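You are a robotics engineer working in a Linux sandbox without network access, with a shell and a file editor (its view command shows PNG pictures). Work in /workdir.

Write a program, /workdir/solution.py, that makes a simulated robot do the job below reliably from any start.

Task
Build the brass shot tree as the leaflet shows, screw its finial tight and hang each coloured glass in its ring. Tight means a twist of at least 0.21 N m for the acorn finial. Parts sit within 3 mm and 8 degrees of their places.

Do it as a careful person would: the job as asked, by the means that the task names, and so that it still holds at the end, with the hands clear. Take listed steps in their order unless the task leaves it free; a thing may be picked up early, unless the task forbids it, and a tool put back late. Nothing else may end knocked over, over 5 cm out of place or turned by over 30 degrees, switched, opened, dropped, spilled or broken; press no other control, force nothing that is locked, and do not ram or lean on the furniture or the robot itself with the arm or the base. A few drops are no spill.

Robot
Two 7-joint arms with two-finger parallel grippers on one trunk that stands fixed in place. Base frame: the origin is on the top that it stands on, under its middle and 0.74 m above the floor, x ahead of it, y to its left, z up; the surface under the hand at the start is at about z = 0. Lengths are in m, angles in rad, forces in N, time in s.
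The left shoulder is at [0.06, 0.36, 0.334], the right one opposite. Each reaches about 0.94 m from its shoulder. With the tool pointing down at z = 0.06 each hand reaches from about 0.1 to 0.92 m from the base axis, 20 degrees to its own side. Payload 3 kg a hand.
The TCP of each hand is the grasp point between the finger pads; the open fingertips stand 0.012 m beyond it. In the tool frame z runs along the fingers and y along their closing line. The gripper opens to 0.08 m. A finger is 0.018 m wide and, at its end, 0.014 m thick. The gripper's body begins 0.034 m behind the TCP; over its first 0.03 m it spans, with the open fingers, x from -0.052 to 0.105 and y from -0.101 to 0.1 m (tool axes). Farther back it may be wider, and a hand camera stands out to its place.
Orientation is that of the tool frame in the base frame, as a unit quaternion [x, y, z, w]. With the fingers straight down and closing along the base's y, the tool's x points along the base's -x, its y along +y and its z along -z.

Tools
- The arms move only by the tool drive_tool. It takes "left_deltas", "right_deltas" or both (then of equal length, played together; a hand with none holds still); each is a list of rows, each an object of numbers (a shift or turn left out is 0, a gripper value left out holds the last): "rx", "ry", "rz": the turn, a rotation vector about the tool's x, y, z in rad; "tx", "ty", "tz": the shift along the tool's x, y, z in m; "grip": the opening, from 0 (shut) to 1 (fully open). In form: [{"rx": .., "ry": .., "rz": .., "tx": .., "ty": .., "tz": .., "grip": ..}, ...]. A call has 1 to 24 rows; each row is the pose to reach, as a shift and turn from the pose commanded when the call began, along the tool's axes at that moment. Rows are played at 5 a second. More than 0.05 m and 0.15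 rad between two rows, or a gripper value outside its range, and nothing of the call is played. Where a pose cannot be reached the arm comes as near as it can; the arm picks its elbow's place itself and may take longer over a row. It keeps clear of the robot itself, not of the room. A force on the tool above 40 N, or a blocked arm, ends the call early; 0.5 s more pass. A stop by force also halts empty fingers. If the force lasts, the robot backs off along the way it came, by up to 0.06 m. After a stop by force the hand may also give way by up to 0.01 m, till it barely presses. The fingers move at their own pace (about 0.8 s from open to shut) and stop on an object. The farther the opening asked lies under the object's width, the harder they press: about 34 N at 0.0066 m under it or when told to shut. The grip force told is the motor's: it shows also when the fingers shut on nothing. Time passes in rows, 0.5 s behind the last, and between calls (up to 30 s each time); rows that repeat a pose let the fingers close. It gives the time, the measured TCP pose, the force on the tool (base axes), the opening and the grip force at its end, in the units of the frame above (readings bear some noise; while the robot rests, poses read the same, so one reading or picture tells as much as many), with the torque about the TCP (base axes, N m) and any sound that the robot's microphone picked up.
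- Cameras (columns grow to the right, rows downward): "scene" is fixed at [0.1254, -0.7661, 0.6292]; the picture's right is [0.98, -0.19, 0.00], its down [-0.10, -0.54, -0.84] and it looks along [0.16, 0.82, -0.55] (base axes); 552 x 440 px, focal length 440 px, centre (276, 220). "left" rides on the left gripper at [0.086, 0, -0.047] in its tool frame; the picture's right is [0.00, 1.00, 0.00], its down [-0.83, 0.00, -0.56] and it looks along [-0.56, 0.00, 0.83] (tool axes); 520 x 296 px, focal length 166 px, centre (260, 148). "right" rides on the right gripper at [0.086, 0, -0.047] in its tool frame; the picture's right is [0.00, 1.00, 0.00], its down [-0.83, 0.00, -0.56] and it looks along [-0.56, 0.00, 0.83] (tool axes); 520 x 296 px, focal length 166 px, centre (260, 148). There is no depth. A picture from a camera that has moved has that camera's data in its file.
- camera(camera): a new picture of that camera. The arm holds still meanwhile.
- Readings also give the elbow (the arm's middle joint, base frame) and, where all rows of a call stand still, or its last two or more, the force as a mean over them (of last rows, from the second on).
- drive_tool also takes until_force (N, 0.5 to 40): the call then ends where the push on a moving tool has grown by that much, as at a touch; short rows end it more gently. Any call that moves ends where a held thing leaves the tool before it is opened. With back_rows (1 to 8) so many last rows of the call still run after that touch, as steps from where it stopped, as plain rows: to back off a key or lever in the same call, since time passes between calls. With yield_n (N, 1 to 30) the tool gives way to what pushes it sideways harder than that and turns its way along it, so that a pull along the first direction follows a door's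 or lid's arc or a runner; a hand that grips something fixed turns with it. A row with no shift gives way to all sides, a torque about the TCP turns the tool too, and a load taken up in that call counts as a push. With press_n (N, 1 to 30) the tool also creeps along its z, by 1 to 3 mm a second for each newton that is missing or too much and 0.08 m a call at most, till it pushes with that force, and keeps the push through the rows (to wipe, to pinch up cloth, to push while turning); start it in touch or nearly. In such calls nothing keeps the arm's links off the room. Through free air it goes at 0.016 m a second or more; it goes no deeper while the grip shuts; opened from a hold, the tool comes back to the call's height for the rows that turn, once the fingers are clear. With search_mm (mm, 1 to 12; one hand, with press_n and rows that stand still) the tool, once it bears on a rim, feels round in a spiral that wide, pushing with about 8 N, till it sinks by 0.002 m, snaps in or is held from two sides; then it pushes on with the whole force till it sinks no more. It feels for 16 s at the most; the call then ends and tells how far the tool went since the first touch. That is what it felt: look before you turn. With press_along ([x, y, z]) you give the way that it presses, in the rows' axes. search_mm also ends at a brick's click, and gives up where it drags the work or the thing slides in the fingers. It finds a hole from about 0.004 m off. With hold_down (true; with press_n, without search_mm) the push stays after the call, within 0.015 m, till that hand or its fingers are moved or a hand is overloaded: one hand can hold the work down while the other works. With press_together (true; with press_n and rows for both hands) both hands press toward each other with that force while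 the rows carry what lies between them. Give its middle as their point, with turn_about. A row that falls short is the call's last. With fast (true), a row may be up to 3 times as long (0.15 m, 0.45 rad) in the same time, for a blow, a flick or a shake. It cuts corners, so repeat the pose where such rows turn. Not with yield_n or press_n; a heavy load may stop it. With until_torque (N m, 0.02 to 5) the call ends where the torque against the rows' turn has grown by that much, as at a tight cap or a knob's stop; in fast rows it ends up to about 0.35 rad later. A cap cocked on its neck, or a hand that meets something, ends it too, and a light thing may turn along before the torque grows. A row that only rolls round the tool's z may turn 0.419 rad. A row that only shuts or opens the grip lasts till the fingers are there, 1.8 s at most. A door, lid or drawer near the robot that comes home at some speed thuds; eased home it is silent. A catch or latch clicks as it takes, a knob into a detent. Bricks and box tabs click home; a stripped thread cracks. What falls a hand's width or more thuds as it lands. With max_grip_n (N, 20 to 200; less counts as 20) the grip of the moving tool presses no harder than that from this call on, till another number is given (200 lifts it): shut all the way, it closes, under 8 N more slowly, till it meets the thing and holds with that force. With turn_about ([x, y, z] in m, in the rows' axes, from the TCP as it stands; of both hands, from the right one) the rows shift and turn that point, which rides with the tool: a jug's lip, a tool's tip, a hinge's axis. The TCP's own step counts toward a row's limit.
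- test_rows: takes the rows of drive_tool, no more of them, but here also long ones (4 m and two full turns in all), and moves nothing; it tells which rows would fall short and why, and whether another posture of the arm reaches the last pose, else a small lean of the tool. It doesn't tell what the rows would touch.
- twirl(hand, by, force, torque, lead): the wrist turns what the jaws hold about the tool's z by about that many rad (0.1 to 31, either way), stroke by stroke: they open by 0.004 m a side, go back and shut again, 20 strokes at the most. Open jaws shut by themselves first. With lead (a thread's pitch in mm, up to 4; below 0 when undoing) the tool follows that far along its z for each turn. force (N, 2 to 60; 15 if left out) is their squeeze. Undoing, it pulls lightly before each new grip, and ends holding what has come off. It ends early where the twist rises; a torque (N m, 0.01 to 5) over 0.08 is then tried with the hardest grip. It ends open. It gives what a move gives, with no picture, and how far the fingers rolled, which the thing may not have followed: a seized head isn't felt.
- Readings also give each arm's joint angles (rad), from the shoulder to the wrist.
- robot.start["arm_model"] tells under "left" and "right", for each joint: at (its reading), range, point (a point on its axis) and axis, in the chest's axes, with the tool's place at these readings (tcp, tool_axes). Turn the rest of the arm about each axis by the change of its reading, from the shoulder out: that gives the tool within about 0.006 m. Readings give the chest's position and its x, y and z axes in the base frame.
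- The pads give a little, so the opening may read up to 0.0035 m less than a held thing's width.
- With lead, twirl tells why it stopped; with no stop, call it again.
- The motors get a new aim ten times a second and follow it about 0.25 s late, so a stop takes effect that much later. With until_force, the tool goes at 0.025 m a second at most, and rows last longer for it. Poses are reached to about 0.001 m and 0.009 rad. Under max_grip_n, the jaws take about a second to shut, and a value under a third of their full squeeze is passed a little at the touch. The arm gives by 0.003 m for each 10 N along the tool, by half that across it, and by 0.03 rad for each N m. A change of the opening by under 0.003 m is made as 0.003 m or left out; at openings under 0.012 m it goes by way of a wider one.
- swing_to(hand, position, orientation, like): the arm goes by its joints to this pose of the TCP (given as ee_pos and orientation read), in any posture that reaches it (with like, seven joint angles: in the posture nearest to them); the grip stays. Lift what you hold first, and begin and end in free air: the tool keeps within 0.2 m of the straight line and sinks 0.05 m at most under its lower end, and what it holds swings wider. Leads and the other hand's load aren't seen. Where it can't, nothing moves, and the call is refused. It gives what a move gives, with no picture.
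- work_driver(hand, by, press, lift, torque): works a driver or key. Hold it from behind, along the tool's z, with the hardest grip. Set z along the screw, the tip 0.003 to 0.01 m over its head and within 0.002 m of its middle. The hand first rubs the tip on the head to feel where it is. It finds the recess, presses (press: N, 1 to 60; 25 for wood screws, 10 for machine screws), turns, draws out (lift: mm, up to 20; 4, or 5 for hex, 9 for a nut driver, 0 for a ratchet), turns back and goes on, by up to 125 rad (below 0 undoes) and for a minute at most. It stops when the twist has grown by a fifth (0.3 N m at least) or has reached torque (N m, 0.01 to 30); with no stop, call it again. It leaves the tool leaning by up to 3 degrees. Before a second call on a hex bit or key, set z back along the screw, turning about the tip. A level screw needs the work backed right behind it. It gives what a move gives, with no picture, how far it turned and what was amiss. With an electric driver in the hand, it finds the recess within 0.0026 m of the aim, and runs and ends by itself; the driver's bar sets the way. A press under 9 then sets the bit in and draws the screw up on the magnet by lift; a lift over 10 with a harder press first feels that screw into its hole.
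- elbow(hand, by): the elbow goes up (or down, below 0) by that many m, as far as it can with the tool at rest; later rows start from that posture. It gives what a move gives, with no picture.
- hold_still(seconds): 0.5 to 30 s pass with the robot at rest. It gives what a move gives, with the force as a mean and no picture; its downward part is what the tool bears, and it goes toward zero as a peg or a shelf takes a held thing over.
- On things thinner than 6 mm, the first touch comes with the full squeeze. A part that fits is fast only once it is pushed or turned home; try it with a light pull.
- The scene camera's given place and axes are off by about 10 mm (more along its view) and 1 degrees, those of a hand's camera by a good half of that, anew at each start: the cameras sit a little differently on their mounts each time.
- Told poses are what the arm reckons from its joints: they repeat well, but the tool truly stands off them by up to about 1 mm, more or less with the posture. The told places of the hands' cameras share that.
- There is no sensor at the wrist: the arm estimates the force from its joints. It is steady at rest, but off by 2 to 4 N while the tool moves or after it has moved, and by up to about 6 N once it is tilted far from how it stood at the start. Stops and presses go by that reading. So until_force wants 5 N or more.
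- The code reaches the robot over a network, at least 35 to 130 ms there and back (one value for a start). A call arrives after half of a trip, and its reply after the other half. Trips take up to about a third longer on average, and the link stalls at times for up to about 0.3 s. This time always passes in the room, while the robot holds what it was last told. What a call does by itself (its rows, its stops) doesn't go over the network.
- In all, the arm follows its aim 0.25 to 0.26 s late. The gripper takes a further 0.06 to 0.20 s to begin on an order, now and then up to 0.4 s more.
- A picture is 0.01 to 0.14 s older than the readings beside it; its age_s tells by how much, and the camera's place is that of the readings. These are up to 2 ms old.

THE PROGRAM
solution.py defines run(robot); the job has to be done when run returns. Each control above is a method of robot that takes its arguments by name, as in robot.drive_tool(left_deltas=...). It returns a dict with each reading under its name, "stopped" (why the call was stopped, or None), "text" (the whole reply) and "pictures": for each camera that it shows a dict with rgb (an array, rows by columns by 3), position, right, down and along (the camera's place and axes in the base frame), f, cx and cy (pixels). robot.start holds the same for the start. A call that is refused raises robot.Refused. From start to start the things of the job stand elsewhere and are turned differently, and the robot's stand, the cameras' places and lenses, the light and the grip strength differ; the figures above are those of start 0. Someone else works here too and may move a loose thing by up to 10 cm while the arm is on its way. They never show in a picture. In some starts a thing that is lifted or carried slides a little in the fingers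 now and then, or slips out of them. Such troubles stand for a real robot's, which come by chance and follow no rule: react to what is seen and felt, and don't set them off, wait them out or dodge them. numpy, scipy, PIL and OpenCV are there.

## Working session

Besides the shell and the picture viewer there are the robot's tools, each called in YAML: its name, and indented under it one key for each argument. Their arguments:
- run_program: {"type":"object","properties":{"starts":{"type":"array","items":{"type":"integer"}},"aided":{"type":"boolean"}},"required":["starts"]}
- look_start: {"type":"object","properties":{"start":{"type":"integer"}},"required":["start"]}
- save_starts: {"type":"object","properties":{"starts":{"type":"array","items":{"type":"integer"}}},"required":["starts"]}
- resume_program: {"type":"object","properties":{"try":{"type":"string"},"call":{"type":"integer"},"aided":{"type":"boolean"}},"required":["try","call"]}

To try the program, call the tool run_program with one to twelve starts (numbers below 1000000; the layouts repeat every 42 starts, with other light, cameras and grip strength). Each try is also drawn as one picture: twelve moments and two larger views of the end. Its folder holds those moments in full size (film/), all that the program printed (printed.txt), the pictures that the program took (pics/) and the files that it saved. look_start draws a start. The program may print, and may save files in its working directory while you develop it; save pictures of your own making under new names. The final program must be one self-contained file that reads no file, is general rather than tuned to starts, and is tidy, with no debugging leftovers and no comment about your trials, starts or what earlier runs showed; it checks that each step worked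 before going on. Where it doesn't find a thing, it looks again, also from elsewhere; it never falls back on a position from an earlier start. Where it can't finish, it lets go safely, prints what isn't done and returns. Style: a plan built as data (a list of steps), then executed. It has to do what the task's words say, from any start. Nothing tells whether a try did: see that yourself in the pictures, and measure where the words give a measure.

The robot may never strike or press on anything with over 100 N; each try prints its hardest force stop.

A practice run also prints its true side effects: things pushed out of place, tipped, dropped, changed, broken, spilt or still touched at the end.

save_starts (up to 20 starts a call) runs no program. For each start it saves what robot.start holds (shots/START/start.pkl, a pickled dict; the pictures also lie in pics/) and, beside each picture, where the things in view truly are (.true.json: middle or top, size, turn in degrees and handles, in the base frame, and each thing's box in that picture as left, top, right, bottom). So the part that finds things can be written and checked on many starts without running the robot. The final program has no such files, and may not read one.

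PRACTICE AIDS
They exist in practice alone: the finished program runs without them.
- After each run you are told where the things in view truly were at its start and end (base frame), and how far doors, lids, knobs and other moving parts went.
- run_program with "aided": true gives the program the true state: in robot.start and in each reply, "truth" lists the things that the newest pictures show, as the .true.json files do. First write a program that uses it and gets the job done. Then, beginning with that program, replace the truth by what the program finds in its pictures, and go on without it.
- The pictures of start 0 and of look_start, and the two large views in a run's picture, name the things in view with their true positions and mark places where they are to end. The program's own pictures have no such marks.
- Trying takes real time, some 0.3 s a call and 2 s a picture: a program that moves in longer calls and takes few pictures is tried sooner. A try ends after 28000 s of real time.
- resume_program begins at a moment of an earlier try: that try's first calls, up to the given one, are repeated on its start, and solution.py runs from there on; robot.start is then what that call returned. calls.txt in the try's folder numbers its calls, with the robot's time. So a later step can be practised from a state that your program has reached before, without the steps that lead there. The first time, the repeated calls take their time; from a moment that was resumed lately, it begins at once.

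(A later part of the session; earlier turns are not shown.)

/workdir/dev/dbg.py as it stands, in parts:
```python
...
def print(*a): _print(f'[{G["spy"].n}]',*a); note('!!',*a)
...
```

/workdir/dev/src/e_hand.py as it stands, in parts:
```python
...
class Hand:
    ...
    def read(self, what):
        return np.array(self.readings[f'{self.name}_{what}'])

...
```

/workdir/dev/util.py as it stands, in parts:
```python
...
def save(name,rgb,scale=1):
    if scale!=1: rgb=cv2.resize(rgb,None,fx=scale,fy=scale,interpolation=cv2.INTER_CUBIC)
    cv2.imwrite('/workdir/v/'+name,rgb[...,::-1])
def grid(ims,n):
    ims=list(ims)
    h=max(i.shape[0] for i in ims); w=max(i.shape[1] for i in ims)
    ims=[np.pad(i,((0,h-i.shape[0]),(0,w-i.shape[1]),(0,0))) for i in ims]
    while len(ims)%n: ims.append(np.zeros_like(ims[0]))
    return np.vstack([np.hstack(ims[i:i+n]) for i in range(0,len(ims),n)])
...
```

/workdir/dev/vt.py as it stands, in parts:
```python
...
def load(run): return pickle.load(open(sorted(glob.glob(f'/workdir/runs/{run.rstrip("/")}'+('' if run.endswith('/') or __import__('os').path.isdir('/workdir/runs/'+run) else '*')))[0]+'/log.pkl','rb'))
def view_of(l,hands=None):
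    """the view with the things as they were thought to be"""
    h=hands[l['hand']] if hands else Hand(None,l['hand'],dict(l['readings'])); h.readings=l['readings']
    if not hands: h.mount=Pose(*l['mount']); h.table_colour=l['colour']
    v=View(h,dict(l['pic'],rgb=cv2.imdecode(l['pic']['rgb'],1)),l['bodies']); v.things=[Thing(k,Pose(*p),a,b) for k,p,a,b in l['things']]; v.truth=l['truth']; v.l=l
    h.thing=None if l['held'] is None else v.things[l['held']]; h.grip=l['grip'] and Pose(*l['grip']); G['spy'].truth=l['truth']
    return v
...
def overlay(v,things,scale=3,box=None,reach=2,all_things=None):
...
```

```bash
cd /workdir; ls runs | tail -8; ls runs/035_start13 runs/035_start13/film; grep -n "!!" runs/035_start13/log.txt | head -40; grep -n "!!" runs/035_start10/log.txt | head -40; cat dev/vt.py
```

```text
034_start3
034_start31
035_start1
035_start10
035_start13
035_start22
035_start38
035_start5
runs/035_start13:
calls.txt
film
film.png
log.pkl
log.txt
pics
printed.txt
solution.py

runs/035_start13/film:
00_0s.png
01_24s.png
02_52s.png
03_102s.png
04_158s.png
05_201s.png
06_272s.png
07_351s.png
08_436s.png
09_542s.png
10_771s.png
11_951s.png
67:!! aside orange glass
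87:!! thread the long arm: the orange glass slipped out of the left hand
98:!! pick_out orange glass False like 0.04 from (494.9 1.2 261.2) to (494.9 1.2 261.2) upright 
116:!! pick_out orange glass False like 0.04 from (494.9 1.2 261.2) to (494.9 1.2 261.2) upright 
133:!! pick_out orange glass False like 0.04 from (494.9 1.2 261.2) to (494.9 1.2 261.2) upright 
134:!! thread the long arm: the orange glass was not found
144:!! pick_out orange glass False like 0.03 from (494.9 1.2 261.2) to (494.9 1.2 261.2) upright 
164:!! pick_out orange glass False like 0.04 from (494.9 1.2 261.2) to (494.9 1.2 261.2) upright 
181:!! pick_out orange glass True like 0.43 from (494.9 1.2 261.2) to (431.8 -70.9 29.0) upright 
192:!! thread the long arm: the long arm is not where it was
202:!! pick_out long arm True like 0.89 from (374.8 180.1 8.9) to (293.3 198.8 8.9) upright 
424:!! set_on the finial: it stopped at a height of 0.2138
439:!! set_on the finial: it stopped at a height of 0.2167
454:!! set_on the finial: it stopped at a height of 0.2140
466:!! set_on the finial: it stopped at a height of 0.2166
516:!! aside green glass
591:!! aside orange glass
592:!! aside green glass
593:!! aside orange glass
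594:!! hang the green glass: there is no way to take the orange glass
595:!! aside orange glass
596:!! aside green glass
597:!! aside orange glass
598:!! hang the green glass: there is no way to take the orange glass
599:!! aside orange glass
600:!! aside green glass
601:!! aside orange glass
602:!! hang the green glass: there is no way to take the orange glass
603:!! aside orange glass
604:!! aside green glass
605:!! aside orange glass
606:!! hang the green glass: there is no way to take the orange glass
607:!! aside orange glass
608:!! aside green glass
609:!! aside orange glass
610:!! hang the green glass: there is no way to take the orange glass
611:!! aside orange glass
612:!! aside green glass
613:!! aside orange glass
614:!! hang the green glass: there is no way to take the orange glass
167:!! thread the medium arm: the medium arm slipped out of the right hand
178:!! pick_out medium arm True like 0.90 from (421.0 233.0 153.5) to (418.7 247.3 8.9) upright ERR (-0.3 0.3 -0.1) yaw -0.3 tilt 0/0
266:!! thread the short arm: the short arm is not where it was
280:!! pick_out short arm True like 0.75 from (239.1 323.1 8.9) to (257.7 276.7 8.9) upright ERR (-1.3 -0.3 -0.1) yaw 0.5 tilt 0/0
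322:!! aside finial
323:!! aside orange glass
352:!! aside blue glass
369:!! set_on the finial: the blue glass slipped out of the left hand
381:!! pick_out blue glass False like 0.01 from (336.8 -229.6 49.7) to (336.8 -229.6 49.7) upright ERR (126.8 11.4 20.7) tilt 0/0
397:!! pick_out blue glass False like 0.02 from (336.8 -229.6 49.7) to (336.8 -229.6 49.7) upright 
415:!! pick_out blue glass False like 0.02 from (336.8 -229.6 49.7) to (336.8 -229.6 49.7) upright 
416:!! set_on the finial: the blue glass was not found
426:!! pick_out blue glass False like 0.01 from (336.8 -229.6 49.7) to (336.8 -229.6 49.7) upright 
441:!! pick_out blue glass False like 0.02 from (336.8 -229.6 49.7) to (336.8 -229.6 49.7) upright 
458:!! pick_out blue glass True like 0.41 from (336.8 -229.6 49.7) to (316.2 444.0 29.0) upright 
459:!! aside finial
460:!! aside blue glass
705:!! aside orange glass
706:!! hang the orange glass: there is no way to take the orange glass
707:!! aside orange glass
708:!! hang the orange glass: there is no way to take the orange glass
709:!! aside orange glass
710:!! hang the orange glass: there is no way to take the orange glass
711:!! aside orange glass
712:!! hang the orange glass: there is no way to take the orange glass
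713:!! aside orange glass
714:!! hang the orange glass: there is no way to take the orange glass
715:!! aside orange glass
716:!! hang the orange glass: there is no way to take the orange glass
717:!! aside orange glass
718:!! hang the orange glass: there is no way to take the orange glass
719:!! Stopped: could not hang the orange glass. Not done: hang the orange glass, hang the blue glass, hang the blue glass, inspect the parts.
# offline vision test bed for log.pkl of dbg.py
import pickle,glob,time,sys,copy
exec(''.join(open(f).read() for f in sorted(glob.glob('/workdir/dev/src/*.py'))))
_d=open('/workdir/dev/dbg.py').read(); exec(_d[_d.index('NAMES='):_d.index('def note')]); exec(_d[_d.index('def mm'):_d.index('class Spy')]); exec(_d[_d.index('def true_err'):_d.index('def hook')])
sys.path.insert(0,"/workdir/dev"); from util import save,grid
np.set_printoptions(precision=3,suppress=True,linewidth=170)
class O: pass
G['spy']=O()
def load(run): return pickle.load(open(sorted(glob.glob(f'/workdir/runs/{run.rstrip("/")}'+('' if run.endswith('/') or __import__('os').path.isdir('/workdir/runs/'+run) else '*')))[0]+'/log.pkl','rb'))
def view_of(l,hands=None):
    """the view with the things as they were thought to be"""
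    h=hands[l['hand']] if hands else Hand(None,l['hand'],dict(l['readings'])); h.readings=l['readings']
    if not hands: h.mount=Pose(*l['mount']); h.table_colour=l['colour']
    v=View(h,dict(l['pic'],rgb=cv2.imdecode(l['pic']['rgb'],1)),l['bodies']); v.things=[Thing(k,Pose(*p),a,b) for k,p,a,b in l['things']]; v.truth=l['truth']; v.l=l
    h.thing=None if l['held'] is None else v.things[l['held']]; h.grip=l['grip'] and Pose(*l['grip']); G['spy'].truth=l['truth']
    return v
def bench_of(v):
    b=Bench.__new__(Bench); b.things=v.things; b.stand=v.things[0]; return b
def survey_views(L,n=14):
    hands={h:Hand(None,h,dict(L[0]['readings'])) for h in HANDS}; V=[view_of(l,hands) for l in L[:n]]
    for h in hands.values(): h.table_colour=table_colour([v for v in V[:8] if v.hand is h])
    return V
def overlay(v,things,scale=3,box=None,reach=2,all_things=None):
    im=cv2.resize(v.rgb.astype(np.uint8),None,fx=scale,fy=scale,interpolation=cv2.INTER_CUBIC)
    for t in things:
        pts,px,n=v.edges(t,[o for o in (all_things or things) if o is not t and not (o.kind==t.kind and np.linalg.norm(o.middle-t.middle)<0.015)]); d,c=v.nearest_edges(px,n,reach)
        for q,cc in zip(px,c): cv2.circle(im,tuple(np.rint((q+0.5)*scale-0.5).astype(int)),max(1,scale//5),(0,255,255) if cc>0.4 else (255,0,0),-1 if scale>3 else 0)
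    if box is not None:
        u,w=np.rint(v.project(np.array(box[0]))).clip(-100,600).astype(int); r=box[1]
        im=np.pad(im,((400*scale,)*2,(400*scale,)*2,(0,0)))[(400+w-r)*scale:(400+w+r)*scale,(400+u-r)*scale:(400+u+r)*scale]
    return np.ascontiguousarray(im[::-1,::-1])
def dims(pairs,reach=1.5):
    """pairs: (view, thing, others) -> radial/axial residual per edge group, mm"""
    G={}
    for v,t,o in pairs:
        P,g,d,w=evidence(v,t,o,reach); L=t.pose.local(P); g=g@t.pose.R
        c=np.zeros_like(L)
        if t.kind in REACH:
            R_=REACH[t.kind]; ring=np.abs(L[:,0])>R_-RING_OUT-0.001; c[ring,0]=np.sign(L[ring,0])*R_; bar=~ring&(np.abs(L[:,0])>0.0155); c[bar,0]=L[bar,0]
        r=(L-c)*[1,1,0]; n=np.linalg.norm(r,axis=1)
        for k in range(len(L)):
            key=(round(float(n[k])*1e3,1),round(float(L[k,2])*1e3,1))
            if t.kind=='stand' and 5.4<key[0]<6.4: key=(6.0,198.0 if key[1]>197.9 else 130.)
            G.setdefault(key,[]).append((g[k]@r[k]/n[k]*1e-3,g[k,2]*1e-3,d[k],w[k]))
    for key in sorted(G,key=lambda k:k[::-1]):
        a=np.array(G[key]); x=best_step(a[:,:2]*0.7,a[:,2],a[:,3],np.zeros(2),reach)*0.7
        if len(a)>7: print(key,len(a),"h%.1f"%(a[:,3]>0).mean(),"%.2f %.2f"%tuple(x),end=" | ")
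def full_bench(D,i):
    """Job with the bench as it was at picture i"""
    l=D['log'][i]; r=O(); r.start=dict(l['readings']); r.Refused=KeyError; job=Job(r); b=job.bench
    b.things=[Thing(k,Pose(*p),a,c) for k,p,a,c in l['things']]; b.stand=b.things[0]; b.leaflets,b.clutter,b.spots,b.wall=D['world']
    h=b.hands[HANDS.index(l['hand'])]
    if l['held'] is not None: h.thing=b.things[l['held']]; h.grip=h.first_grip=Pose(*l['grip'])
    return job,b,h
```

```bash
cd /workdir; sed -n 60,135p runs/035_start13/log.txt | cut -c1-260; sed -n 352,384p runs/035_start10/log.txt | cut -c1-260
```

```text
  found medium arm (415.3 254.7 8.9) ERR (-0.7 -0.3 -0.1) yaw 0.6 tilt 0/0
  found short arm (278.0 375.5 8.9) ERR (-0.0 -0.5 -0.1) yaw -0.2 tilt 0/0
  found finial (287.6 -128.8 12.7) ERR (-0.4 0.2 0.7) tilt 102/103
  wall 0.7870000000000001 clutter 5526 spots 912 (-3.8 -1.2 2.6) (-1.6 -1.6 -5.0)
STEP lay_out the parts call 48 cpu 42
    [49] drive r [0.3029, 0.1173, 0.35] F[0.2, 0.3, -1.0] g0.08 t101.8 
STEP thread the long arm call 49 cpu 60
!! aside orange glass
  GRASP orange glass left (494.9 0.1 49.0) yaw -30 tilt -12 cost 1.1 out 0
    [50] swing r [0.5426, -0.3567, 0.3906] F[-0.9, 1.7, -0.4] g0.08 t132.5 
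    [51] swing r [0.2589, -0.7392, 0.4037] F[-0.4, 1.2, -0.9] g0.08 t134.5 
    [52] swing l [0.5482, 0.4549, 0.396] F[-0.2, -0.2, -1.1] g0.08 t136.3 
    [53] swing l [0.4951, 0.0019, 0.3498] F[-0.1, -0.7, -0.6] g0.08 t138.8 
    [54] drive l [0.495, -0.0002, 0.35] F[-0.7, -0.6, 0.0] g0.0659 t140.6 
    [55] drive l [0.4947, 0.0004, 0.1193] F[-0.7, -2.3, 0.8] g0.0659 t142.7 
    [56] pic 14 left
  confirm orange glass True like 0.88 shift (-0.8 -0.2 0.0) ERR (-0.9 -0.0 -0.0) tilt 0/0
  neighbours gre 0.93:0.79 blu 0.52:0.45
    [57] drive l [0.4937, 0.0003, 0.0488] F[-0.2, 0.1, -0.6] g0.0659 t146.6 6.0
    [58] pic 15 left
  confirm orange glass True like 0.70 shift (0.5 0.0 -0.0) ERR (-0.4 -0.0 -0.0) tilt 0/0
    [59] drive l [0.4949, 0.0004, 0.0491] F[-0.7, -0.7, -0.8] g0.0659 t147.7 
    [60] drive l [0.4946, -0.0006, 0.0489] F[-0.8, -0.2, -1.4] g0.0659 t148.5 
    [61] drive l [0.4942, -0.0002, 0.0488] F[-0.4, -0.3, -1.4] g0.0476 t150.3 
    [62] drive l [0.4944, -0.0001, 0.0691] F[-1.0, -0.2, -2.8] g0.0476 t151.3 
    [63] drive l [0.4947, 0.0, 0.1184] F[-1.0, -1.2, -2.1] g0.0476 t152.3 
    [64] drive l [0.4951, 0.0011, 0.2811] F[-1.3, -0.2, -1.7] g0.0 t154.0  heard: thud stopped in row 5 (left hand): the held thing left the tool; the commanded pose is now the measured one
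!! thread the long arm: the orange glass slipped out of the left hand
    [65] drive l [0.4946, 0.001, 0.3494] F[-1.6, -0.3, -1.3] g0.0 t155.2 
    [66] swing l [0.5485, 0.4563, 0.3949] F[-0.7, 0.2, -1.8] g0.0 t158.2 
    [67] swing l [0.2606, 0.7401, 0.404] F[-0.7, 1.0, -2.1] g0.0 t160.7 
    [68] swing r [0.5089, -0.4293, 0.3861] F[-1.4, 2.5, -1.6] g0.08 t163.6 
    [69] swing r [0.3967, -0.0207, 0.351] F[-0.1, 1.9, -1.6] g0.08 t165.7 
    [70] pic 16 right
    [71] swing r [0.5622, -0.0075, 0.3499] F[-0.4, 1.8, -1.2] g0.08 t169.1 
    [72] pic 17 right
    [73] swing r [0.4057, 0.1278, 0.3503] F[0.0, 1.7, -0.5] g0.08 t171.6 
    [74] pic 18 right
!! pick_out orange glass False like 0.04 from (494.9 1.2 261.2) to (494.9 1.2 261.2) upright 
    [75] swing r [0.4091, -0.3402, 0.3499] F[0.0, 2.7, -0.8] g0.08 t175.8 
    [76] pic 19 right
    [77] swing r [0.5205, -0.1396, 0.3497] F[-0.2, 2.4, -1.2] g0.08 t178.1 
    [78] pic 20 right
    [79] swing r [0.3687, 0.0071, 0.3493] F[0.3, 2.6, -1.5] g0.08 t179.8 
    [80] pic 21 right
    [81] swing r [0.2221, -0.1381, 0.3495] F[0.5, 2.5, -0.9] g0.08 t182.2 
    [82] pic 22 right
    [83] swing r [0.4082, -0.3748, 0.3857] F[-0.8, 1.4, -1.4] g0.08 t184.6 
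    [84] swing r [0.2597, -0.7408, 0.4036] F[-0.3, 1.1, 0.7] g0.08 t186.8 
    [85] swing l [0.4609, 0.5449, 0.35] F[0.7, -3.5, -2.9] g0.0 t188.3 
    [86] drive l [0.4591, 0.5464, 0.3497] F[-0.3, -1.2, -0.4] g0.08 t190.7 
    [87] pic 23 left
    [88] swing l [0.5195, 0.1633, 0.3499] F[-1.0, -2.0, -2.2] g0.08 t193.0 
    [89] pic 24 left
    [90] swing l [0.3141, -0.2214, 0.3503] F[-0.4, -0.5, -0.8] g0.08 t195.7 
    [91] pic 25 left
!! pick_out orange glass False like 0.04 from (494.9 1.2 261.2) to (494.9 1.2 261.2) upright 
    [92] swing l [0.6013, 0.3277, 0.4089] F[0.2, -1.4, -0.9] g0.08 t200.8 
    [93] swing l [0.2607, 0.7395, 0.4043] F[-0.8, -1.3, -1.4] g0.08 t203.6 
    [94] swing r [0.4537, -0.3817, 0.3502] F[0.4, 2.0, 0.9] g0.08 t205.7 
    [95] pic 26 right
    [96] swing r [0.5206, -0.2575, 0.3499] F[-1.3, 3.1, -0.6] g0.08 t207.4 
    [97] pic 27 right
    [98] swing r [0.3454, 0.0702, 0.3498] F[-0.9, 2.7, -0.8] g0.08 t209.9 
    [99] pic 28 right
    [100] swing r [0.5336, -0.3846, 0.3903] F[0.1, 1.4, -1.4] g0.08 t212.9 
    [101] swing r [0.261, -0.7402, 0.4043] F[-0.4, 1.1, -0.7] g0.08 t215.5 
    [102] swing l [0.3896, 0.3789, 0.3499] F[-1.2, -1.0, -2.1] g0.08 t218.1 
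    [103] pic 29 left
    [104] swing l [0.5001, 0.2346, 0.3502] F[-1.1, -1.6, -2.0] g0.08 t219.9 
    [105] pic 30 left
    [106] swing l [0.3735, -0.2264, 0.3496] F[-0.5, 1.3, -1.2] g0.08 t222.4 
    [107] pic 31 left
!! pick_out orange glass False like 0.04 from (494.9 1.2 261.2) to (494.9 1.2 261.2) upright 
!! thread the long arm: the orange glass was not found
    [108] swing l [0.6225, 0.3567, 0.4236] F[-0.2, -0.5, 0.2] g0.08 t228.3 
!! aside blue glass
  GRASP blue glass left (336.9 -228.2 49.0) yaw -150 tilt -12 cost 1.5 out 0
    [258] swing r [0.5238, -0.122, 0.353] F[-2.4, -0.9, -0.8] g0.0663 t457.1 
    [259] swing r [0.4076, -0.4382, 0.3595] F[-0.3, -1.6, 0.7] g0.0663 t459.1 
    [260] swing r [0.2599, -0.7398, 0.4038] F[-0.9, 0.7, 0.8] g0.0663 t461.2 
    [261] swing l [0.5209, 0.198, 0.4172] F[2.1, 1.9, -0.9] g0.0799 t464.5 
    [262] swing l [0.3368, -0.2284, 0.3494] F[1.5, 1.1, -1.2] g0.0799 t466.9 
    [263] drive l [0.3369, -0.2283, 0.3498] F[0.9, 1.3, -1.1] g0.066 t467.9 
    [264] drive l [0.3367, -0.2282, 0.1189] F[2.1, 3.1, -0.1] g0.066 t469.9 
    [265] pic 55 left
  confirm blue glass True like 0.85 shift (-0.4 -1.3 0.0) ERR (-0.4 -1.6 0.0) tilt 0/0
  neighbours gre 0.89:0.69 blu 0.97:0.75 fin 0.61:0.53
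    [266] drive l [0.3369, -0.2293, 0.0489] F[2.3, 2.7, -0.9] g0.066 t473.7 6.0
    [267] pic 56 left
  confirm blue glass True like 0.85 shift (0.5 0.3 0.0) ERR (0.0 -1.2 0.0) tilt 0/0
    [268] drive l [0.3369, -0.2293, 0.0492] F[2.3, 2.2, -0.7] g0.0479 t475.6 
    [269] drive l [0.3367, -0.2296, 0.0696] F[2.0, 0.9, 0.2] g0.0139 t477.0  stopped in row 2 (left hand): the held thing left the tool; the commanded pose is now the measured one
!! set_on the finial: the blue glass slipped out of the left hand
    [270] drive l [0.3371, -0.2274, 0.119] F[2.4, 1.9, -2.0] g0.0046 t478.0 
    [271] drive l [0.3357, -0.2283, 0.3501] F[1.0, 2.2, -1.6] g0.0046 t479.9 
    [272] swing l [0.5214, 0.1965, 0.4165] F[1.1, 1.7, -1.2] g0.0046 t483.0 
    [273] swing l [0.259, 0.7395, 0.4038] F[2.4, 0.7, -1.2] g0.0043 t485.3 
    [274] swing r [0.4997, -0.1741, 0.3494] F[-1.6, -1.6, -0.7] g0.0663 t487.8 
    [275] drive r [0.4996, -0.1757, 0.3496] F[-0.9, -0.6, -0.6] g0.0799 t488.8 
    [276] pic 57 right
    [277] swing r [0.3064, -0.0595, 0.3498] F[-2.0, 0.7, -0.7] g0.0799 t490.2 
    [278] pic 58 right
    [279] swing r [0.3263, -0.3087, 0.3494] F[0.5, 0.2, 1.7] g0.0799 t491.9 
    [280] pic 59 right
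!! pick_out blue glass False like 0.01 from (336.8 -229.6 49.7) to (336.8 -229.6 49.7) upright ERR (126.8 11.4 20.7) tilt 0/0
    [281] swing r [0.4677, -0.403, 0.3507] F[-2.8, -1.2, 0.2] g0.0799 t494.6 
    [282] pic 60 right
    [283] swing r [0.4025, 0.0848, 0.3503] F[-2.2, -1.1, -0.9] g0.0799 t497.9 
```

View /workdir/runs/035_start13/film.png

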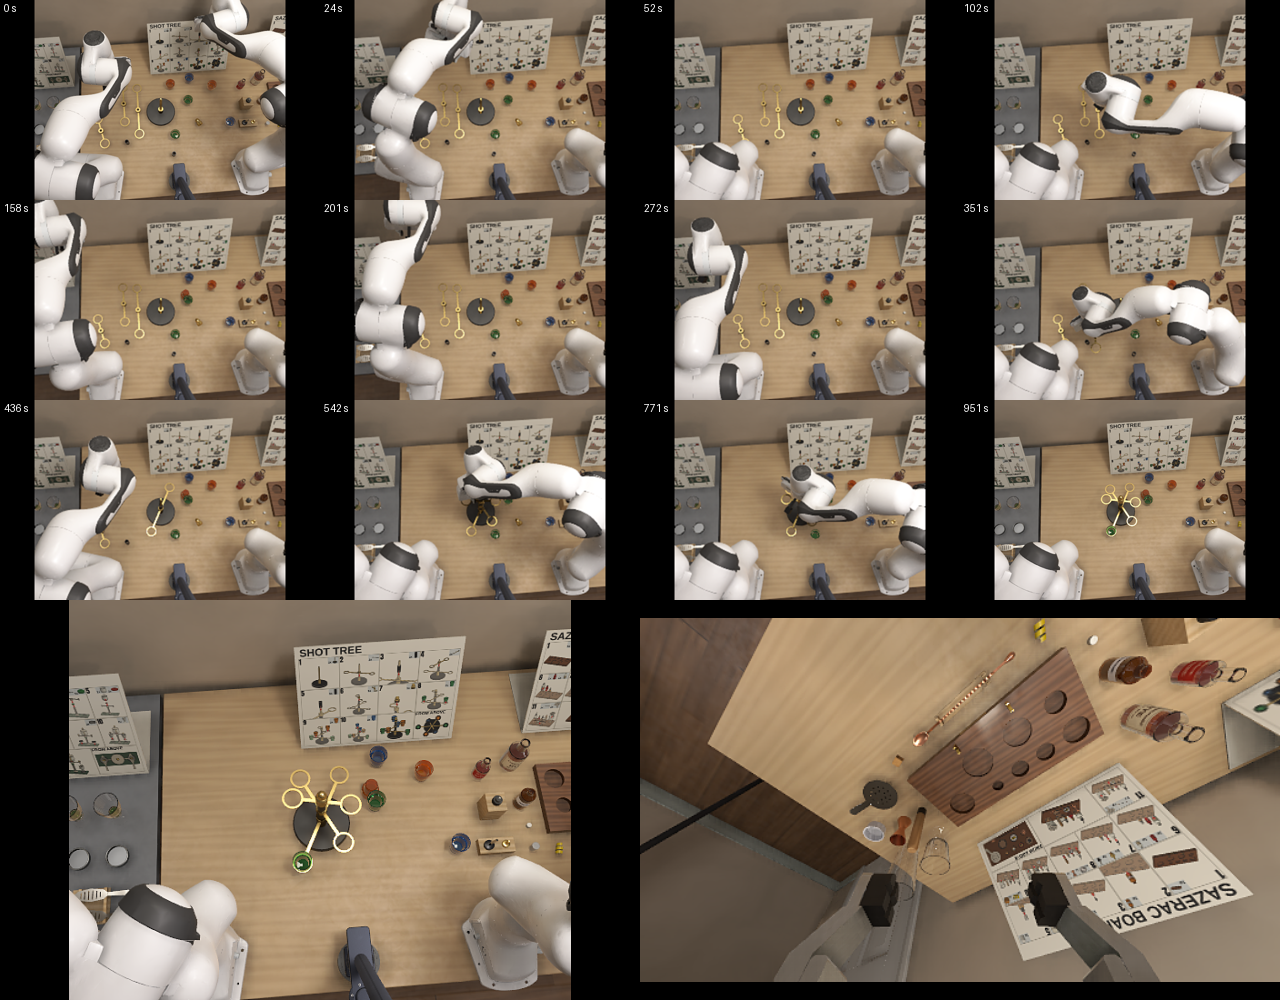

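```bash
cd /workdir/dev; cat > /tmp/g.py <<'E'
exec(open('/workdir/dev/vt.py').read())
ims=[]
for run,pics,pt in (('035_start13',[16,17,18,20,25,31],(0.44,-0.06,0.02)),('035_start10',[56,57,58,59,61,62],(0.337,-0.229,0.02))):
    D=load(run)
    for i in pics:
        v=view_of(D['log'][i]); ims.append(overlay(v,[],scale=3,box=(pt,48)))
        print(run,i,[(t['name'],np.round(t['centre'],3),t['tilt']) for t in v.truth or [] if 'glass' in t['name'] and ('orange' in t['name'] if '13' in run else 'blue' in t['name'])])
save('a.png',grid(ims,4))
E
python /tmp/g.py
```

```text
035_start13 16 []
035_start13 17 []
035_start13 18 []
035_start13 20 []
035_start13 25 []
035_start13 31 []
035_start10 56 [('blue shooter glass', array([ 0.21 , -0.241,  0.029]), 0), ('blue shooter glass', array([ 0.337, -0.228,  0.029]), 0)]
035_start10 57 [('blue shooter glass', array([ 0.21 , -0.241,  0.029]), 0), ('blue shooter glass', array([0.252, 0.757, 0.367]), 11)]
035_start10 58 [('blue shooter glass', array([ 0.21 , -0.241,  0.029]), 0), ('blue shooter glass', array([0.251, 0.757, 0.367]), 11)]
035_start10 59 [('blue shooter glass', array([ 0.21 , -0.241,  0.029]), 0), ('blue shooter glass', array([0.252, 0.757, 0.367]), 11)]
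035_start10 61 [('blue shooter glass', array([ 0.21 , -0.241,  0.029]), 0), ('blue shooter glass', array([0.252, 0.757, 0.367]), 11)]
035_start10 62 [('blue shooter glass', array([ 0.21 , -0.241,  0.029]), 0), ('blue shooter glass', array([0.252, 0.757, 0.367]), 11)]
```

View /workdir/v/a.png

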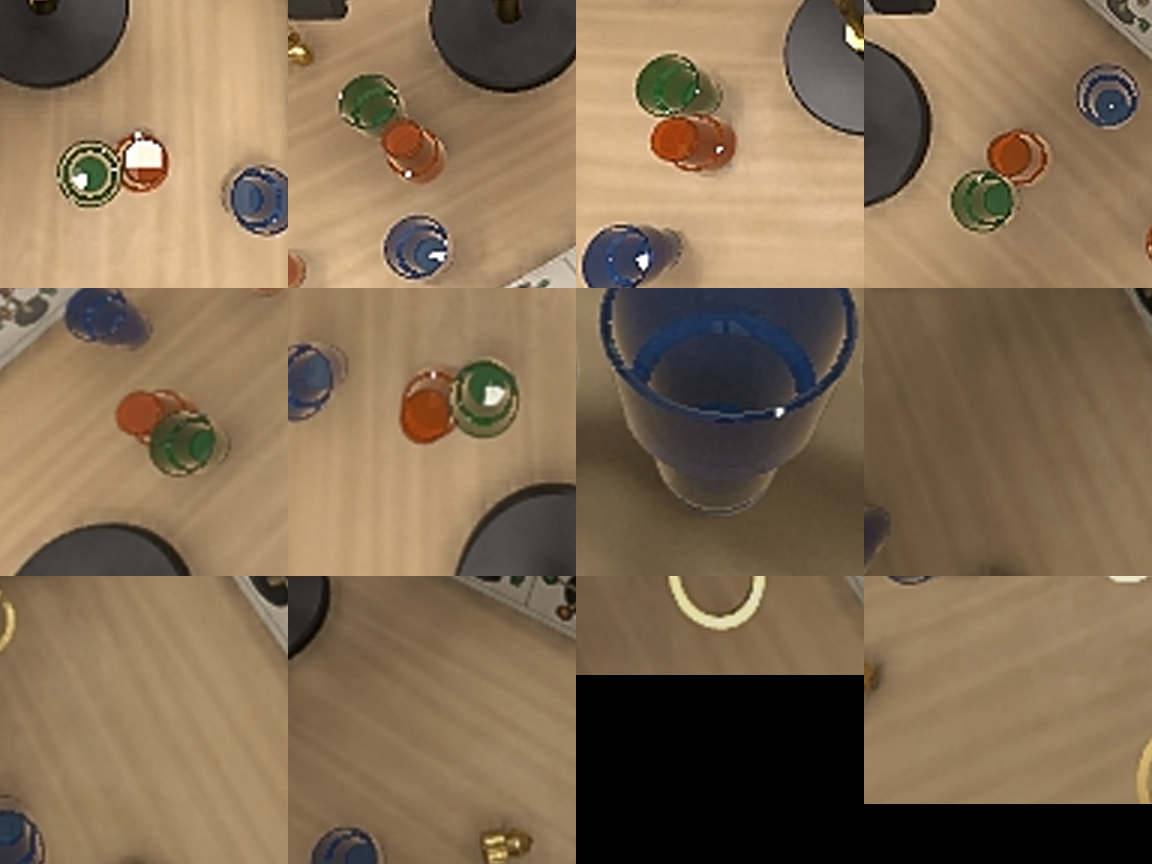

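```bash
cd /workdir/runs; for d in $(ls -d 0[1-3]*); do f=$d/log.txt; [ -f $f ] || f=$d/printed.txt; n=$(grep -c "GRASP" $f); s=$(grep -c "left the tool" $f); echo -n "$d:$n/$s "; done; echo; grep -h "left the tool" 0[2-3]*/log.txt | cut -c1-200 | sort | uniq | head -40; grep -h -A14 "slipped out" 0[2-3]*/log.txt | grep "slipped out\|pick_out" | cut -c1-200
```

```text
010_start3:0/0 011_start3:0/0 012_start3:0/0 013_start3:0/0 014_start3:0/0 015_start3:0/0 016_start3:0/0 017_start0:0/0 017_start11:0/0 017_start34:0/0 017_start7:0/0 018_start0:0/1 019_start0:0/1 020_start0:0/0 021_start0:0/0 022_start0:0/0 023_start0:0/0 024_start0:0/0 025_start0:0/0 026_start0:0/0 027_start0:0/0 028_start0:0/0 029_start0:1/0 030_start0:1/0 031_start0:6/0 032_start0:11/0 033_start0:15/0 033_start3:1/0 034_start10:19/0 034_start17:14/0 034_start3:17/1 034_start31:15/1 035_start1:14/0 035_start10:15/2 035_start13:10/1 035_start22:4/0 035_start38:9/0 035_start5:10/0 
    [119] drive r [0.4208, 0.2407, 0.173] F[0.3, 0.4, 0.4] g0.0 t231.8  heard: thud stopped in row 6 (right hand): the held thing left the tool; the commanded pose is now the measured one
    [234] drive l [0.4016, 0.4109, 0.2071] F[1.4, -1.4, -1.3] g0.0 t385.5  heard: thud stopped in row 4 (left hand): the held thing left the tool; the commanded pose is now the measured one
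    [269] drive l [0.3367, -0.2296, 0.0696] F[2.0, 0.9, 0.2] g0.0139 t477.0  stopped in row 2 (left hand): the held thing left the tool; the commanded pose is now the measured one
    [540] drive l [0.3675, -0.2425, 0.2302] F[-1.7, -0.1, -0.5] g0.0 t1166.7  heard: thud hardest press of base, trunk or arm so far: 45 N stops so far: 5 stopped in row 4 (left hand): the held thing 
    [64] drive l [0.4951, 0.0011, 0.2811] F[-1.3, -0.2, -1.7] g0.0 t154.0  heard: thud stopped in row 5 (left hand): the held thing left the tool; the commanded pose is now the measured one
!! hang the blue glass: the blue glass slipped out of the left hand
!! pick_out blue glass False like 0.04 from (367.4 -242.7 209.9) to (367.4 -242.7 209.9) upright ERR (95.4 0.3 187.9) tilt 0/79
!! set_on the finial: the finial slipped out of the left hand
!! pick_out finial True like 0.69 from (405.2 400.3 203.1) to (407.1 422.4 12.7) lying ERR (0.1 0.4 0.7) tilt 102/103
!! thread the medium arm: the medium arm slipped out of the right hand
!! pick_out medium arm True like 0.90 from (421.0 233.0 153.5) to (418.7 247.3 8.9) upright ERR (-0.3 0.3 -0.1) yaw -0.3 tilt 0/0
!! set_on the finial: the blue glass slipped out of the left hand
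!! pick_out blue glass False like 0.01 from (336.8 -229.6 49.7) to (336.8 -229.6 49.7) upright ERR (126.8 11.4 20.7) tilt 0/0
!! thread the long arm: the orange glass slipped out of the left hand
!! pick_out orange glass False like 0.04 from (494.9 1.2 261.2) to (494.9 1.2 261.2) upright 
```

```bash
cd /workdir/dev; cat mock.py; cat /tmp/mock5.txt | cut -c1-260 | head -70; grep -n "!!\|found\|GRASP" ../runs/035_start22/log.txt | cut -c1-150 | head -50
```

```text
# kinematic mock of the robot and stub eyes: tests the job layer on all layouts
import sys,time,pickle,glob,json,traceback
exec(''.join(open(f).read() for f in sorted(glob.glob('/workdir/dev/src/*.py')))); exec(open('/workdir/dev/x_truth.py').read())
sys.path.insert(0,'/workdir/dev'); import util
class Mock:
    class Refused(Exception): pass
    def __init__(s,n):
        s.start=util.load(n); s.r={k:v for k,v in s.start.items() if k not in('pictures','truth')}; s.ch={h:Chain(s.start['arm_model'][h],np.array(s.start['chest position'])) for h in HANDS}; s.calls=0; s.pics=0; s.job=None; s.notes=[]
    def pose(s,h): return Pose(np.array(s.r[h+'_ee_pos']),Rotation.from_quat(s.r[h+'_orientation']).as_matrix())
    def put(s,h,P,q):
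        q2,ok=s.ch[h].follow(np.array(q)[None],P.p[None],P.R[None],8)
        if not ok[0]: s.notes.append('unreached'); p,R,_=s.ch[h].forward(q2); P=Pose(p[0],R[0])
        s.r[h+'_ee_pos']=P.p.tolist(); s.r[h+'_orientation']=Rotation.from_matrix(P.R).as_quat().tolist(); s.r[h+'_joint angles']=q2[0].tolist()
    def reply(s,stopped=None): s.calls+=1; return dict(s.r,stopped=stopped,text='')
    def drive_tool(s,**k):
        for h in HANDS:
            P=s.pose(h); last=Pose(np.zeros(3))
            rows=k.get(h+'_deltas',[]); assert len(rows)<=24
            for r in rows:
                d=Pose(np.array([r['tx'],r['ty'],r['tz']]),turn([r['rx'],r['ry'],r['rz']])); assert np.linalg.norm(d.p-last.p)<=0.05; last=d
                s.put(h,P@d,s.r[h+'_joint angles'])
                if 'grip' in r:
                    g=r['grip']*0.08
                    if g==0:
                        t=min(s.job.bench.things,key=lambda t:np.linalg.norm(t.middle-P.p)); g=np.ptp(span(t,P.inverse()@t.pose)); s.notes.append(h[0].upper()+':'+t.kind.split()[0][:3]+('%+d'%np.degrees(np.arctan2(-P.R[2,0],-P.R[2,2])) if P.R[2,2]>-0.999 else ''))
                    s.r[h+'_finger_gap']=g
        return s.reply()
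    def swing_to(s,hand,position,orientation,like): s.put(hand,Pose(np.array(position),Rotation.from_quat(orientation).as_matrix()),like); return s.reply()
    def twirl(s,**k): return s.reply('the twist at the wrist rose to the torque asked for')
class V: pass
class StubEyes(Eyes):
    def look(s,hand): v=V(); v.hand=hand; hand.robot.pics+=1; return v
    def survey(s,stray):
        b=s.bench; s.tour(); T=s.T; C=[]; L=[]
        b.things=[from_truth(t,s.dir) for t in T if t['name'] in NAMES]; b.stand=[t for t in b.things if t.kind=='stand'][0]; b.stand.placed=True
        for k in set(PARTS):
            for _ in range(PARTS.count(k)-sum(t.kind==k for t in b.things)): b.hands[0].robot.notes.append('(no '+k+')'); b.things.append(Thing(k,standing(max(raster([[0.2,-0.3],[0.45,0.4]],0.02).reshape(-1,3),key=lambda p:min(apart(t.balls(),p).min() for t in b.things)))))
        for t in T:
            if 'leaflet' in t['name']: L.append(leaflet_balls(standing([t['centre'][0]-0.0965,t['centre'][1]],wrap(rad(t['yaw']+90),np.pi)))); b.wall=t['centre'][0]+0.11 if 'tree' in t['name'] else b.wall
            elif t['name'] not in NAMES and max(t['size'][:2])<0.1 and t['foot_top_z'][1]>0.035:
                r=max(t['size'][:2])/2+0.008; top=max(0.08,t['foot_top_z'][1]+0.01)
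                C+=[padded(circle(rr,z,step=0.012)+at_height(t['centre'],0),0.008) for rr,z in [(r,z) for z in np.arange(top,0,-0.012)]+[(r/2,top)]]
        b.leaflets=np.concatenate(L or [np.zeros((0,4))]); b.clutter=np.concatenate(C) if C else np.zeros((0,4)); s.look_at_post()
        P=np.concatenate([t.balls() for t in b.things]); b.spots=raster([[0.05,P[:,1].min()+0.01],[0.55,P[:,1].max()]],0.02).reshape(-1,3)
    def confirm(s,thing,*a,**k): thing.lost=False; return True
    def check_neighbours(s,*a): pass
    def check_grip(s,v): return True
    def sight(s,step,v): return step.place(s.bench.things)
def trial(n,direction=None):
    m=Mock(n); job=m.job=Job(m); e=job.eyes=StubEyes(job.bench); e.T=util.truth(n); e.dir=np.random.default_rng(n+SEED).uniform(0,6.28) if direction is None else direction; t0=time.time(); TT=[]
    try:
        for step in PLAN: t1=time.time(); job.carry_out(step); TT.append(time.time()-t1)
        job.let_go(); res='ok'
    except Trouble as t: res='FAIL '+str(t)
    print(n,res,'calls',m.calls,'pics',m.pics,'cpu %.0f (lay %.0f)'%(time.time()-t0,TT[1]),*m.notes,flush=True); return job
SEED=int(sys.argv[2]) if len(sys.argv)>2 else 0; TRIES=2
if __name__=='__main__':
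    for n in eval(sys.argv[1]): trial(n)
0 ok calls 305 pics 88 cpu 71 (lay 11) R:lon-11 L:sle R:med L:sle+24 R:sho+24 L:gre+12 L:fin L:fin-18 R:gre+12 L:gre-12 R:ora-48 L:ora+24 R:blu-12 L:blu
1 ok calls 284 pics 84 cpu 177 (lay 54) (no orange glass) L:lon-12 L:sle L:med-24 L:sle+12 R:sho+12 L:fin-18 R:ora-12 L:gre-48 L:gre+36 R:ora L:ora+12 L:blu R:blu-36
2 ok calls 339 pics 100 cpu 104 (lay 39) L:sle-24 R:lon L:sle R:med L:sle L:sho-36 L:gre-12 L:ora-24 L:ora-12 L:fin+24 L:fin+24 R:gre R:gre L:ora-24 L:ora-12 L:blu-24 L:blu-12
3 ok calls 297 pics 88 cpu 61 (lay 12) R:sle-48 R:fin L:lon R:sle R:med L:sle R:sho+12 L:fin-18 L:gre-12 R:gre-12 L:ora-12 L:ora L:blu-12 R:blu
4 ok calls 302 pics 88 cpu 82 (lay 20) L:gre-12 L:lon R:sle L:med R:sle-12 R:sho+24 L:gre-12 R:fin+6 L:gre-12 R:gre L:ora+24 L:ora+12 L:blu-12 L:blu
5 ok calls 350 pics 100 cpu 83 (lay 18) L:fin-41 L:gre L:lon L:sle-11 L:med-24 R:sle+24 R:sho-24 L:fin-17 L:gre-12 L:blu-12 L:gre-61 R:gre L:gre-12 R:ora-11 R:ora R:blu L:blu-12
6 ok calls 332 pics 100 cpu 67 (lay 9) R:sle+24 L:blu-24 L:lon-24 R:sle L:med-12 R:sle L:sho-36 L:gre L:fin-36 L:fin-24 L:fin+6 L:gre-24 L:gre-62 L:ora+36 L:ora-23 R:blu L:blu
thread the sleeve: there is no way to take the sleeve
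thread the sleeve: there is no way to take the sleeve
7 FAIL could not thread the sleeve calls 90 pics 29 cpu 40 (lay 17) L:lon L:sle-12 L:med-24
8 ok calls 280 pics 84 cpu 52 (lay 13) R:lon R:sle-11 R:med L:sle L:sho-24 L:fin+12 R:fin+12 L:gre L:gre L:ora-24 R:ora-11 L:blu+36 L:blu+24
9 ok calls 299 pics 88 cpu 58 (lay 15) R:ora-12 L:lon-12 L:sle L:med L:sle-12 R:sho+12 L:fin-24 L:fin-6 L:gre+24 R:gre-12 R:ora L:ora R:blu-24 L:blu
hang the orange glass: there is no way to take the orange glass
hang the orange glass: there is no way to take the orange glass
10 FAIL could not hang the orange glass calls 282 pics 77 cpu 40 (lay 11) (no green glass) R:lon L:sle R:med-12 L:sle+12 R:sho-24 R:ora-11 L:blu+12 R:blu+24 R:fin-36 L:fin-6 L:gre+12 L:gre R:ora
11 ok calls 347 pics 100 cpu 69 (lay 13) R:lon L:sle-12 R:med+24 R:ora-36 R:sle-62 L:sho-24 L:ora-12 L:blu L:fin-11 L:blu L:fin-18 L:gre-35 L:gre+12 R:ora L:ora-12 L:blu L:blu+12
12 ok calls 299 pics 88 cpu 65 (lay 15) (no orange glass) L:lon L:sle-12 R:med L:sle L:sho-12 L:fin+18 R:fin+6 R:gre-12 L:gre+24 L:gre-12 R:ora+11 L:ora+12 R:blu-48 R:blu
13 ok calls 291 pics 84 cpu 55 (lay 15) R:ora-12 L:lon-12 R:sle+24 L:med R:sle+12 R:sho+24 L:fin-12 L:gre-48 R:gre+12 R:ora L:ora R:blu L:blu+12
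14 ok calls 279 pics 88 cpu 53 (lay 14) R:lon R:sle L:med-24 L:sle-12 L:sho-36 R:gre-12 R:fin+6 R:fin-6 L:gre-12 L:gre+24 L:ora-12 L:ora L:blu+24 R:blu
15 ok calls 288 pics 88 cpu 59 (lay 16) R:fin+12 L:ora-12 L:lon L:sle R:med-24 R:sle L:sho L:fin-18 R:gre+12 R:gre L:ora L:ora L:blu+12 L:blu+36
hang the blue glass: there is no way to take the blue glass
hang the blue glass: there is no way to take the blue glass
16 FAIL could not hang the blue glass calls 250 pics 75 cpu 47 (lay 13) (no blue glass) L:ora-12 L:lon R:sle R:med L:sle+35 L:sho-12 R:fin+24 R:gre L:gre+12 L:ora L:ora L:blu-12
17 ok calls 311 pics 92 cpu 69 (lay 14) L:gre-12 R:lon R:sle-12 R:med L:sle-11 R:sho R:fin+12 L:fin-18 L:gre-12 L:gre L:blu+24 R:ora-48 L:ora+24 R:blu R:blu
18 ok calls 288 pics 84 cpu 46 (lay 14) R:lon-12 L:sle L:med-24 R:sle L:sho-24 R:fin L:fin+18 R:gre-48 R:gre-12 L:ora-12 L:ora-12 L:blu+24 R:blu
19 ok calls 363 pics 100 cpu 61 (lay 16) L:blu L:blu+24 R:lon L:sle R:med L:sle R:sho+12 L:fin+12 R:fin-17 L:gre-12 R:ora+12 R:gre-62 R:gre-12 L:ora+24 R:ora+12 L:blu+12 L:blu
hang the orange glass: there is no way to take the orange glass
hang the orange glass: there is no way to take the orange glass
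20 FAIL could not hang the orange glass calls 297 pics 85 cpu 148 (lay 17) (no short arm) R:ora L:lon-12 R:sle L:med+12 R:sle R:sho L:blu R:fin-30 L:gre+24 R:gre L:ora L:ora L:ora L:ora L:ora L:ora
21 ok calls 284 pics 88 cpu 58 (lay 11) R:lon L:sle R:med L:sle L:sho-24 L:gre-12 L:fin-23 L:fin-18 L:gre-12 L:gre+12 L:ora R:ora L:blu L:blu+24
thread the sleeve: there is no way to take the sleeve
thread the sleeve: there is no way to take the sleeve
22 FAIL could not thread the sleeve calls 82 pics 29 cpu 38 (lay 16) R:lon-11 R:sle-24 R:med
23 ok calls 340 pics 100 cpu 73 (lay 11) L:blu R:lon R:sle+12 R:med+11 R:sle+36 L:sho-12 L:ora-12 R:blu+12 R:fin+24 L:blu-12 R:fin-12 L:gre-48 R:gre+24 L:ora L:ora-12 R:blu+12 L:blu-12
24 ok calls 289 pics 88 cpu 56 (lay 13) R:fin-12 R:lon L:sle R:med+11 R:sle-12 R:sho+12 R:ora L:fin-18 L:gre-12 L:gre+24 R:ora+36 R:ora L:blu L:blu+24
25 ok calls 296 pics 88 cpu 62 (lay 15) R:blu-24 L:lon-12 R:sle R:med R:sle+12 R:sho+24 L:gre+12 R:fin-42 L:gre L:gre-11 L:ora-48 L:ora R:blu R:blu
26 ok calls 311 pics 92 cpu 82 (lay 20) L:lon R:sle L:med-11 R:sle L:sho-12 L:gre-12 L:ora+12 L:fin+24 L:gre L:gre-11 L:ora-12 L:ora-24 L:blu-12 L:blu-35 L:blu-11
27 ok calls 297 pics 88 cpu 45 (lay 10) L:lon-12 R:sle+24 R:med L:sle+36 L:sho-24 L:fin-12 L:fin-18 L:gre-12 L:ora-24 R:gre-48 R:ora L:ora L:blu+24 L:blu-24
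28 ok calls 285 pics 88 cpu 63 (lay 13) L:gre-24 R:lon-12 R:sle-24 R:med L:sle L:sho-24 L:fin-24 R:fin-12 L:gre L:gre R:ora+12 L:ora L:blu R:blu
29 ok calls 283 pics 84 cpu 49 (lay 13) R:fin-12 L:lon R:sle L:med-12 R:sle L:sho-12 R:fin-12 R:gre-12 L:gre+24 R:ora+12 L:ora R:blu L:blu+12
30 ok calls 268 pics 80 cpu 52 (lay 13) (no orange glass) (no finial) R:lon R:sle R:med-24 R:sle L:sho-12 L:fin-36 R:gre-12 L:gre+12 L:ora L:ora+36 R:blu L:blu+11
31 ok calls 293 pics 92 cpu 67 (lay 13) R:lon-12 R:sle+24 L:med-11 L:sle-62 L:sho-12 L:blu-12 L:fin-24 L:blu L:fin-18 L:gre+12 R:gre R:ora L:ora L:blu+24 L:blu-12
32 ok calls 280 pics 80 cpu 52 (lay 15) (no short arm) R:lon L:sle R:med R:sle+11 R:sho L:fin-6 R:gre+36 L:gre-48 R:ora L:ora R:blu L:blu+24
33 ok calls 288 pics 88 cpu 51 (lay 15) (no blue glass) (no green glass) R:lon-12 R:sle-24 R:med R:sle L:sho-12 L:fin-11 L:fin-17 R:gre L:gre-62 R:gre L:ora+36 R:ora L:blu+12 L:blu
hang the green glass: there is no way to take the green glass
hang the green glass: there is no way to take the green glass
34 FAIL could not hang the green glass calls 280 pics 82 cpu 116 (lay 14) L:sle-62 L:lon-24 R:sle L:med-11 L:sle-24 L:sho-24 L:fin-18 L:fin+6 L:gre-12 L:gre-12 L:gre-11 L:gre-11 L:gre-11 L:gre-11 L:gre-11
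35 ok calls 281 pics 84 cpu 64 (lay 17) L:sle-11 R:lon L:sle R:med-24 L:sle L:sho-24 L:fin-17 R:gre R:gre-24 L:ora+24 L:ora+12 R:blu-24 L:blu+36
36 ok calls 281 pics 80 cpu 40 (lay 12) L:lon L:sle+11 R:med L:sle+12 L:sho-36 R:fin-6 L:gre L:gre-12 R:ora L:ora R:blu+12 L:blu+24
37 ok calls 295 pics 88 cpu 48 (lay 11) (no sleeve) L:gre R:lon L:sle R:med L:sle R:sho+24 R:fin-11 R:fin-6 L:gre+24 L:gre-11 L:ora+12 R:ora-24 L:blu-24 L:blu+24
38 ok calls 284 pics 84 cpu 54 (lay 11) L:lon R:sle L:med-24 L:sle+36 L:sho R:fin-24 L:fin-17 R:gre-12 L:gre-12 R:ora L:ora R:blu L:blu+36
39 ok calls 294 pics 91 cpu 56 (lay 13) R:ora+24 R:blu+36 L:lon-12 R:sle L:med-24 L:sle-62 L:sho-12 L:fin-24 L:fin-18 L:gre+12 L:gre-36 L:ora-36 R:ora R:blu+12 L:blu
40 ok calls 321 pics 92 cpu 64 (lay 16) L:blu-12 R:blu L:lon-12 R:sle-12 L:med-12 R:sle L:sho-24 L:fin L:fin-18 L:gre-12 R:gre L:ora+36 R:ora R:blu L:blu
41 ok calls 261 pics 80 cpu 47 (lay 14) (no blue glass) (no finial) L:lon R:sle-12 R:med L:sle L:sho-12 R:fin-36 L:gre+11 L:gre L:ora-12 L:ora+35 R:blu+11 L:blu+36
50:  found stand (308.5 53.8 108.0) ERR (0.5 0.8 0.0) yaw -1.5 tilt 0/0
51:  found green glass (358.6 -171.1 29.0) ERR (0.6 0.9 0.0) tilt 0/0
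52:  found green glass (233.2 -171.1 29.0) ERR (0.2 0.9 0.0) tilt 0/0
53:  found orange glass (494.4 -287.7 29.0) ERR (0.4 1.3 0.0) tilt 0/0
54:  found orange glass (386.0 -269.9 29.0) ERR (-0.0 1.1 0.0) tilt 0/0
55:  found blue glass (326.8 -85.7 29.0) ERR (-0.2 1.3 0.0) tilt 0/0
56:  found blue glass (471.8 -73.7 29.0) ERR (-0.2 1.3 0.0) tilt 0/0
57:  found sleeve (100.6 71.7 23.0) ERR (-0.4 0.7 0.0) tilt 0/0
58:  found sleeve (68.1 -53.6 23.0) ERR (0.1 0.4 0.0) tilt 0/0
59:  found long arm (370.8 178.3 8.9) ERR (-0.2 0.3 -0.1) yaw 0.3 tilt 0/0
60:  found medium arm (407.3 254.7 8.9) ERR (0.3 0.7 -0.1) yaw 0.3 tilt 0/0
61:  found short arm (289.8 382.0 8.9) ERR (-0.2 1.0 -0.1) yaw -0.0 tilt 0/0
62:  found finial (440.2 39.3 12.7) ERR (-0.8 0.3 0.7) tilt 102/101
67:!! aside finial
68:  GRASP finial left (431.0 40.8 16.1) yaw -189 tilt -12 cost 2.5 out 0
105:!! pick_out finial True like 0.66 from (421.2 413.0 12.7) to (424.5 407.7 12.7) lying ERR (0.5 0.7 0.7) tilt 102/101
106:  GRASP long arm right (370.8 178.3 16.6) yaw 31 tilt -12 cost 1.9 out 0
143:!! thread the long arm: the long arm is not seen in its place
156:  GRASP sleeve right (100.6 71.7 43.0) yaw 15 tilt -24 cost 4.7 out 0
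193:  GRASP medium arm right (407.3 254.7 15.0) yaw -212 tilt 0 cost 1.2 out 0
228:!! aside sleeve
229:!! thread the sleeve: there is no way to take the sleeve
230:!! aside sleeve
231:!! thread the sleeve: there is no way to take the sleeve
232:!! aside sleeve
233:!! thread the sleeve: there is no way to take the sleeve
234:!! aside sleeve
235:!! thread the sleeve: there is no way to take the sleeve
236:!! aside sleeve
237:!! thread the sleeve: there is no way to take the sleeve
238:!! aside sleeve
239:!! thread the sleeve: there is no way to take the sleeve
240:!! aside sleeve
241:!! thread the sleeve: there is no way to take the sleeve
242:!! Stopped: could not thread the sleeve. Not done: thread the sleeve, thread the short arm, set_on the finial, tighten the finial, hang the green 
```

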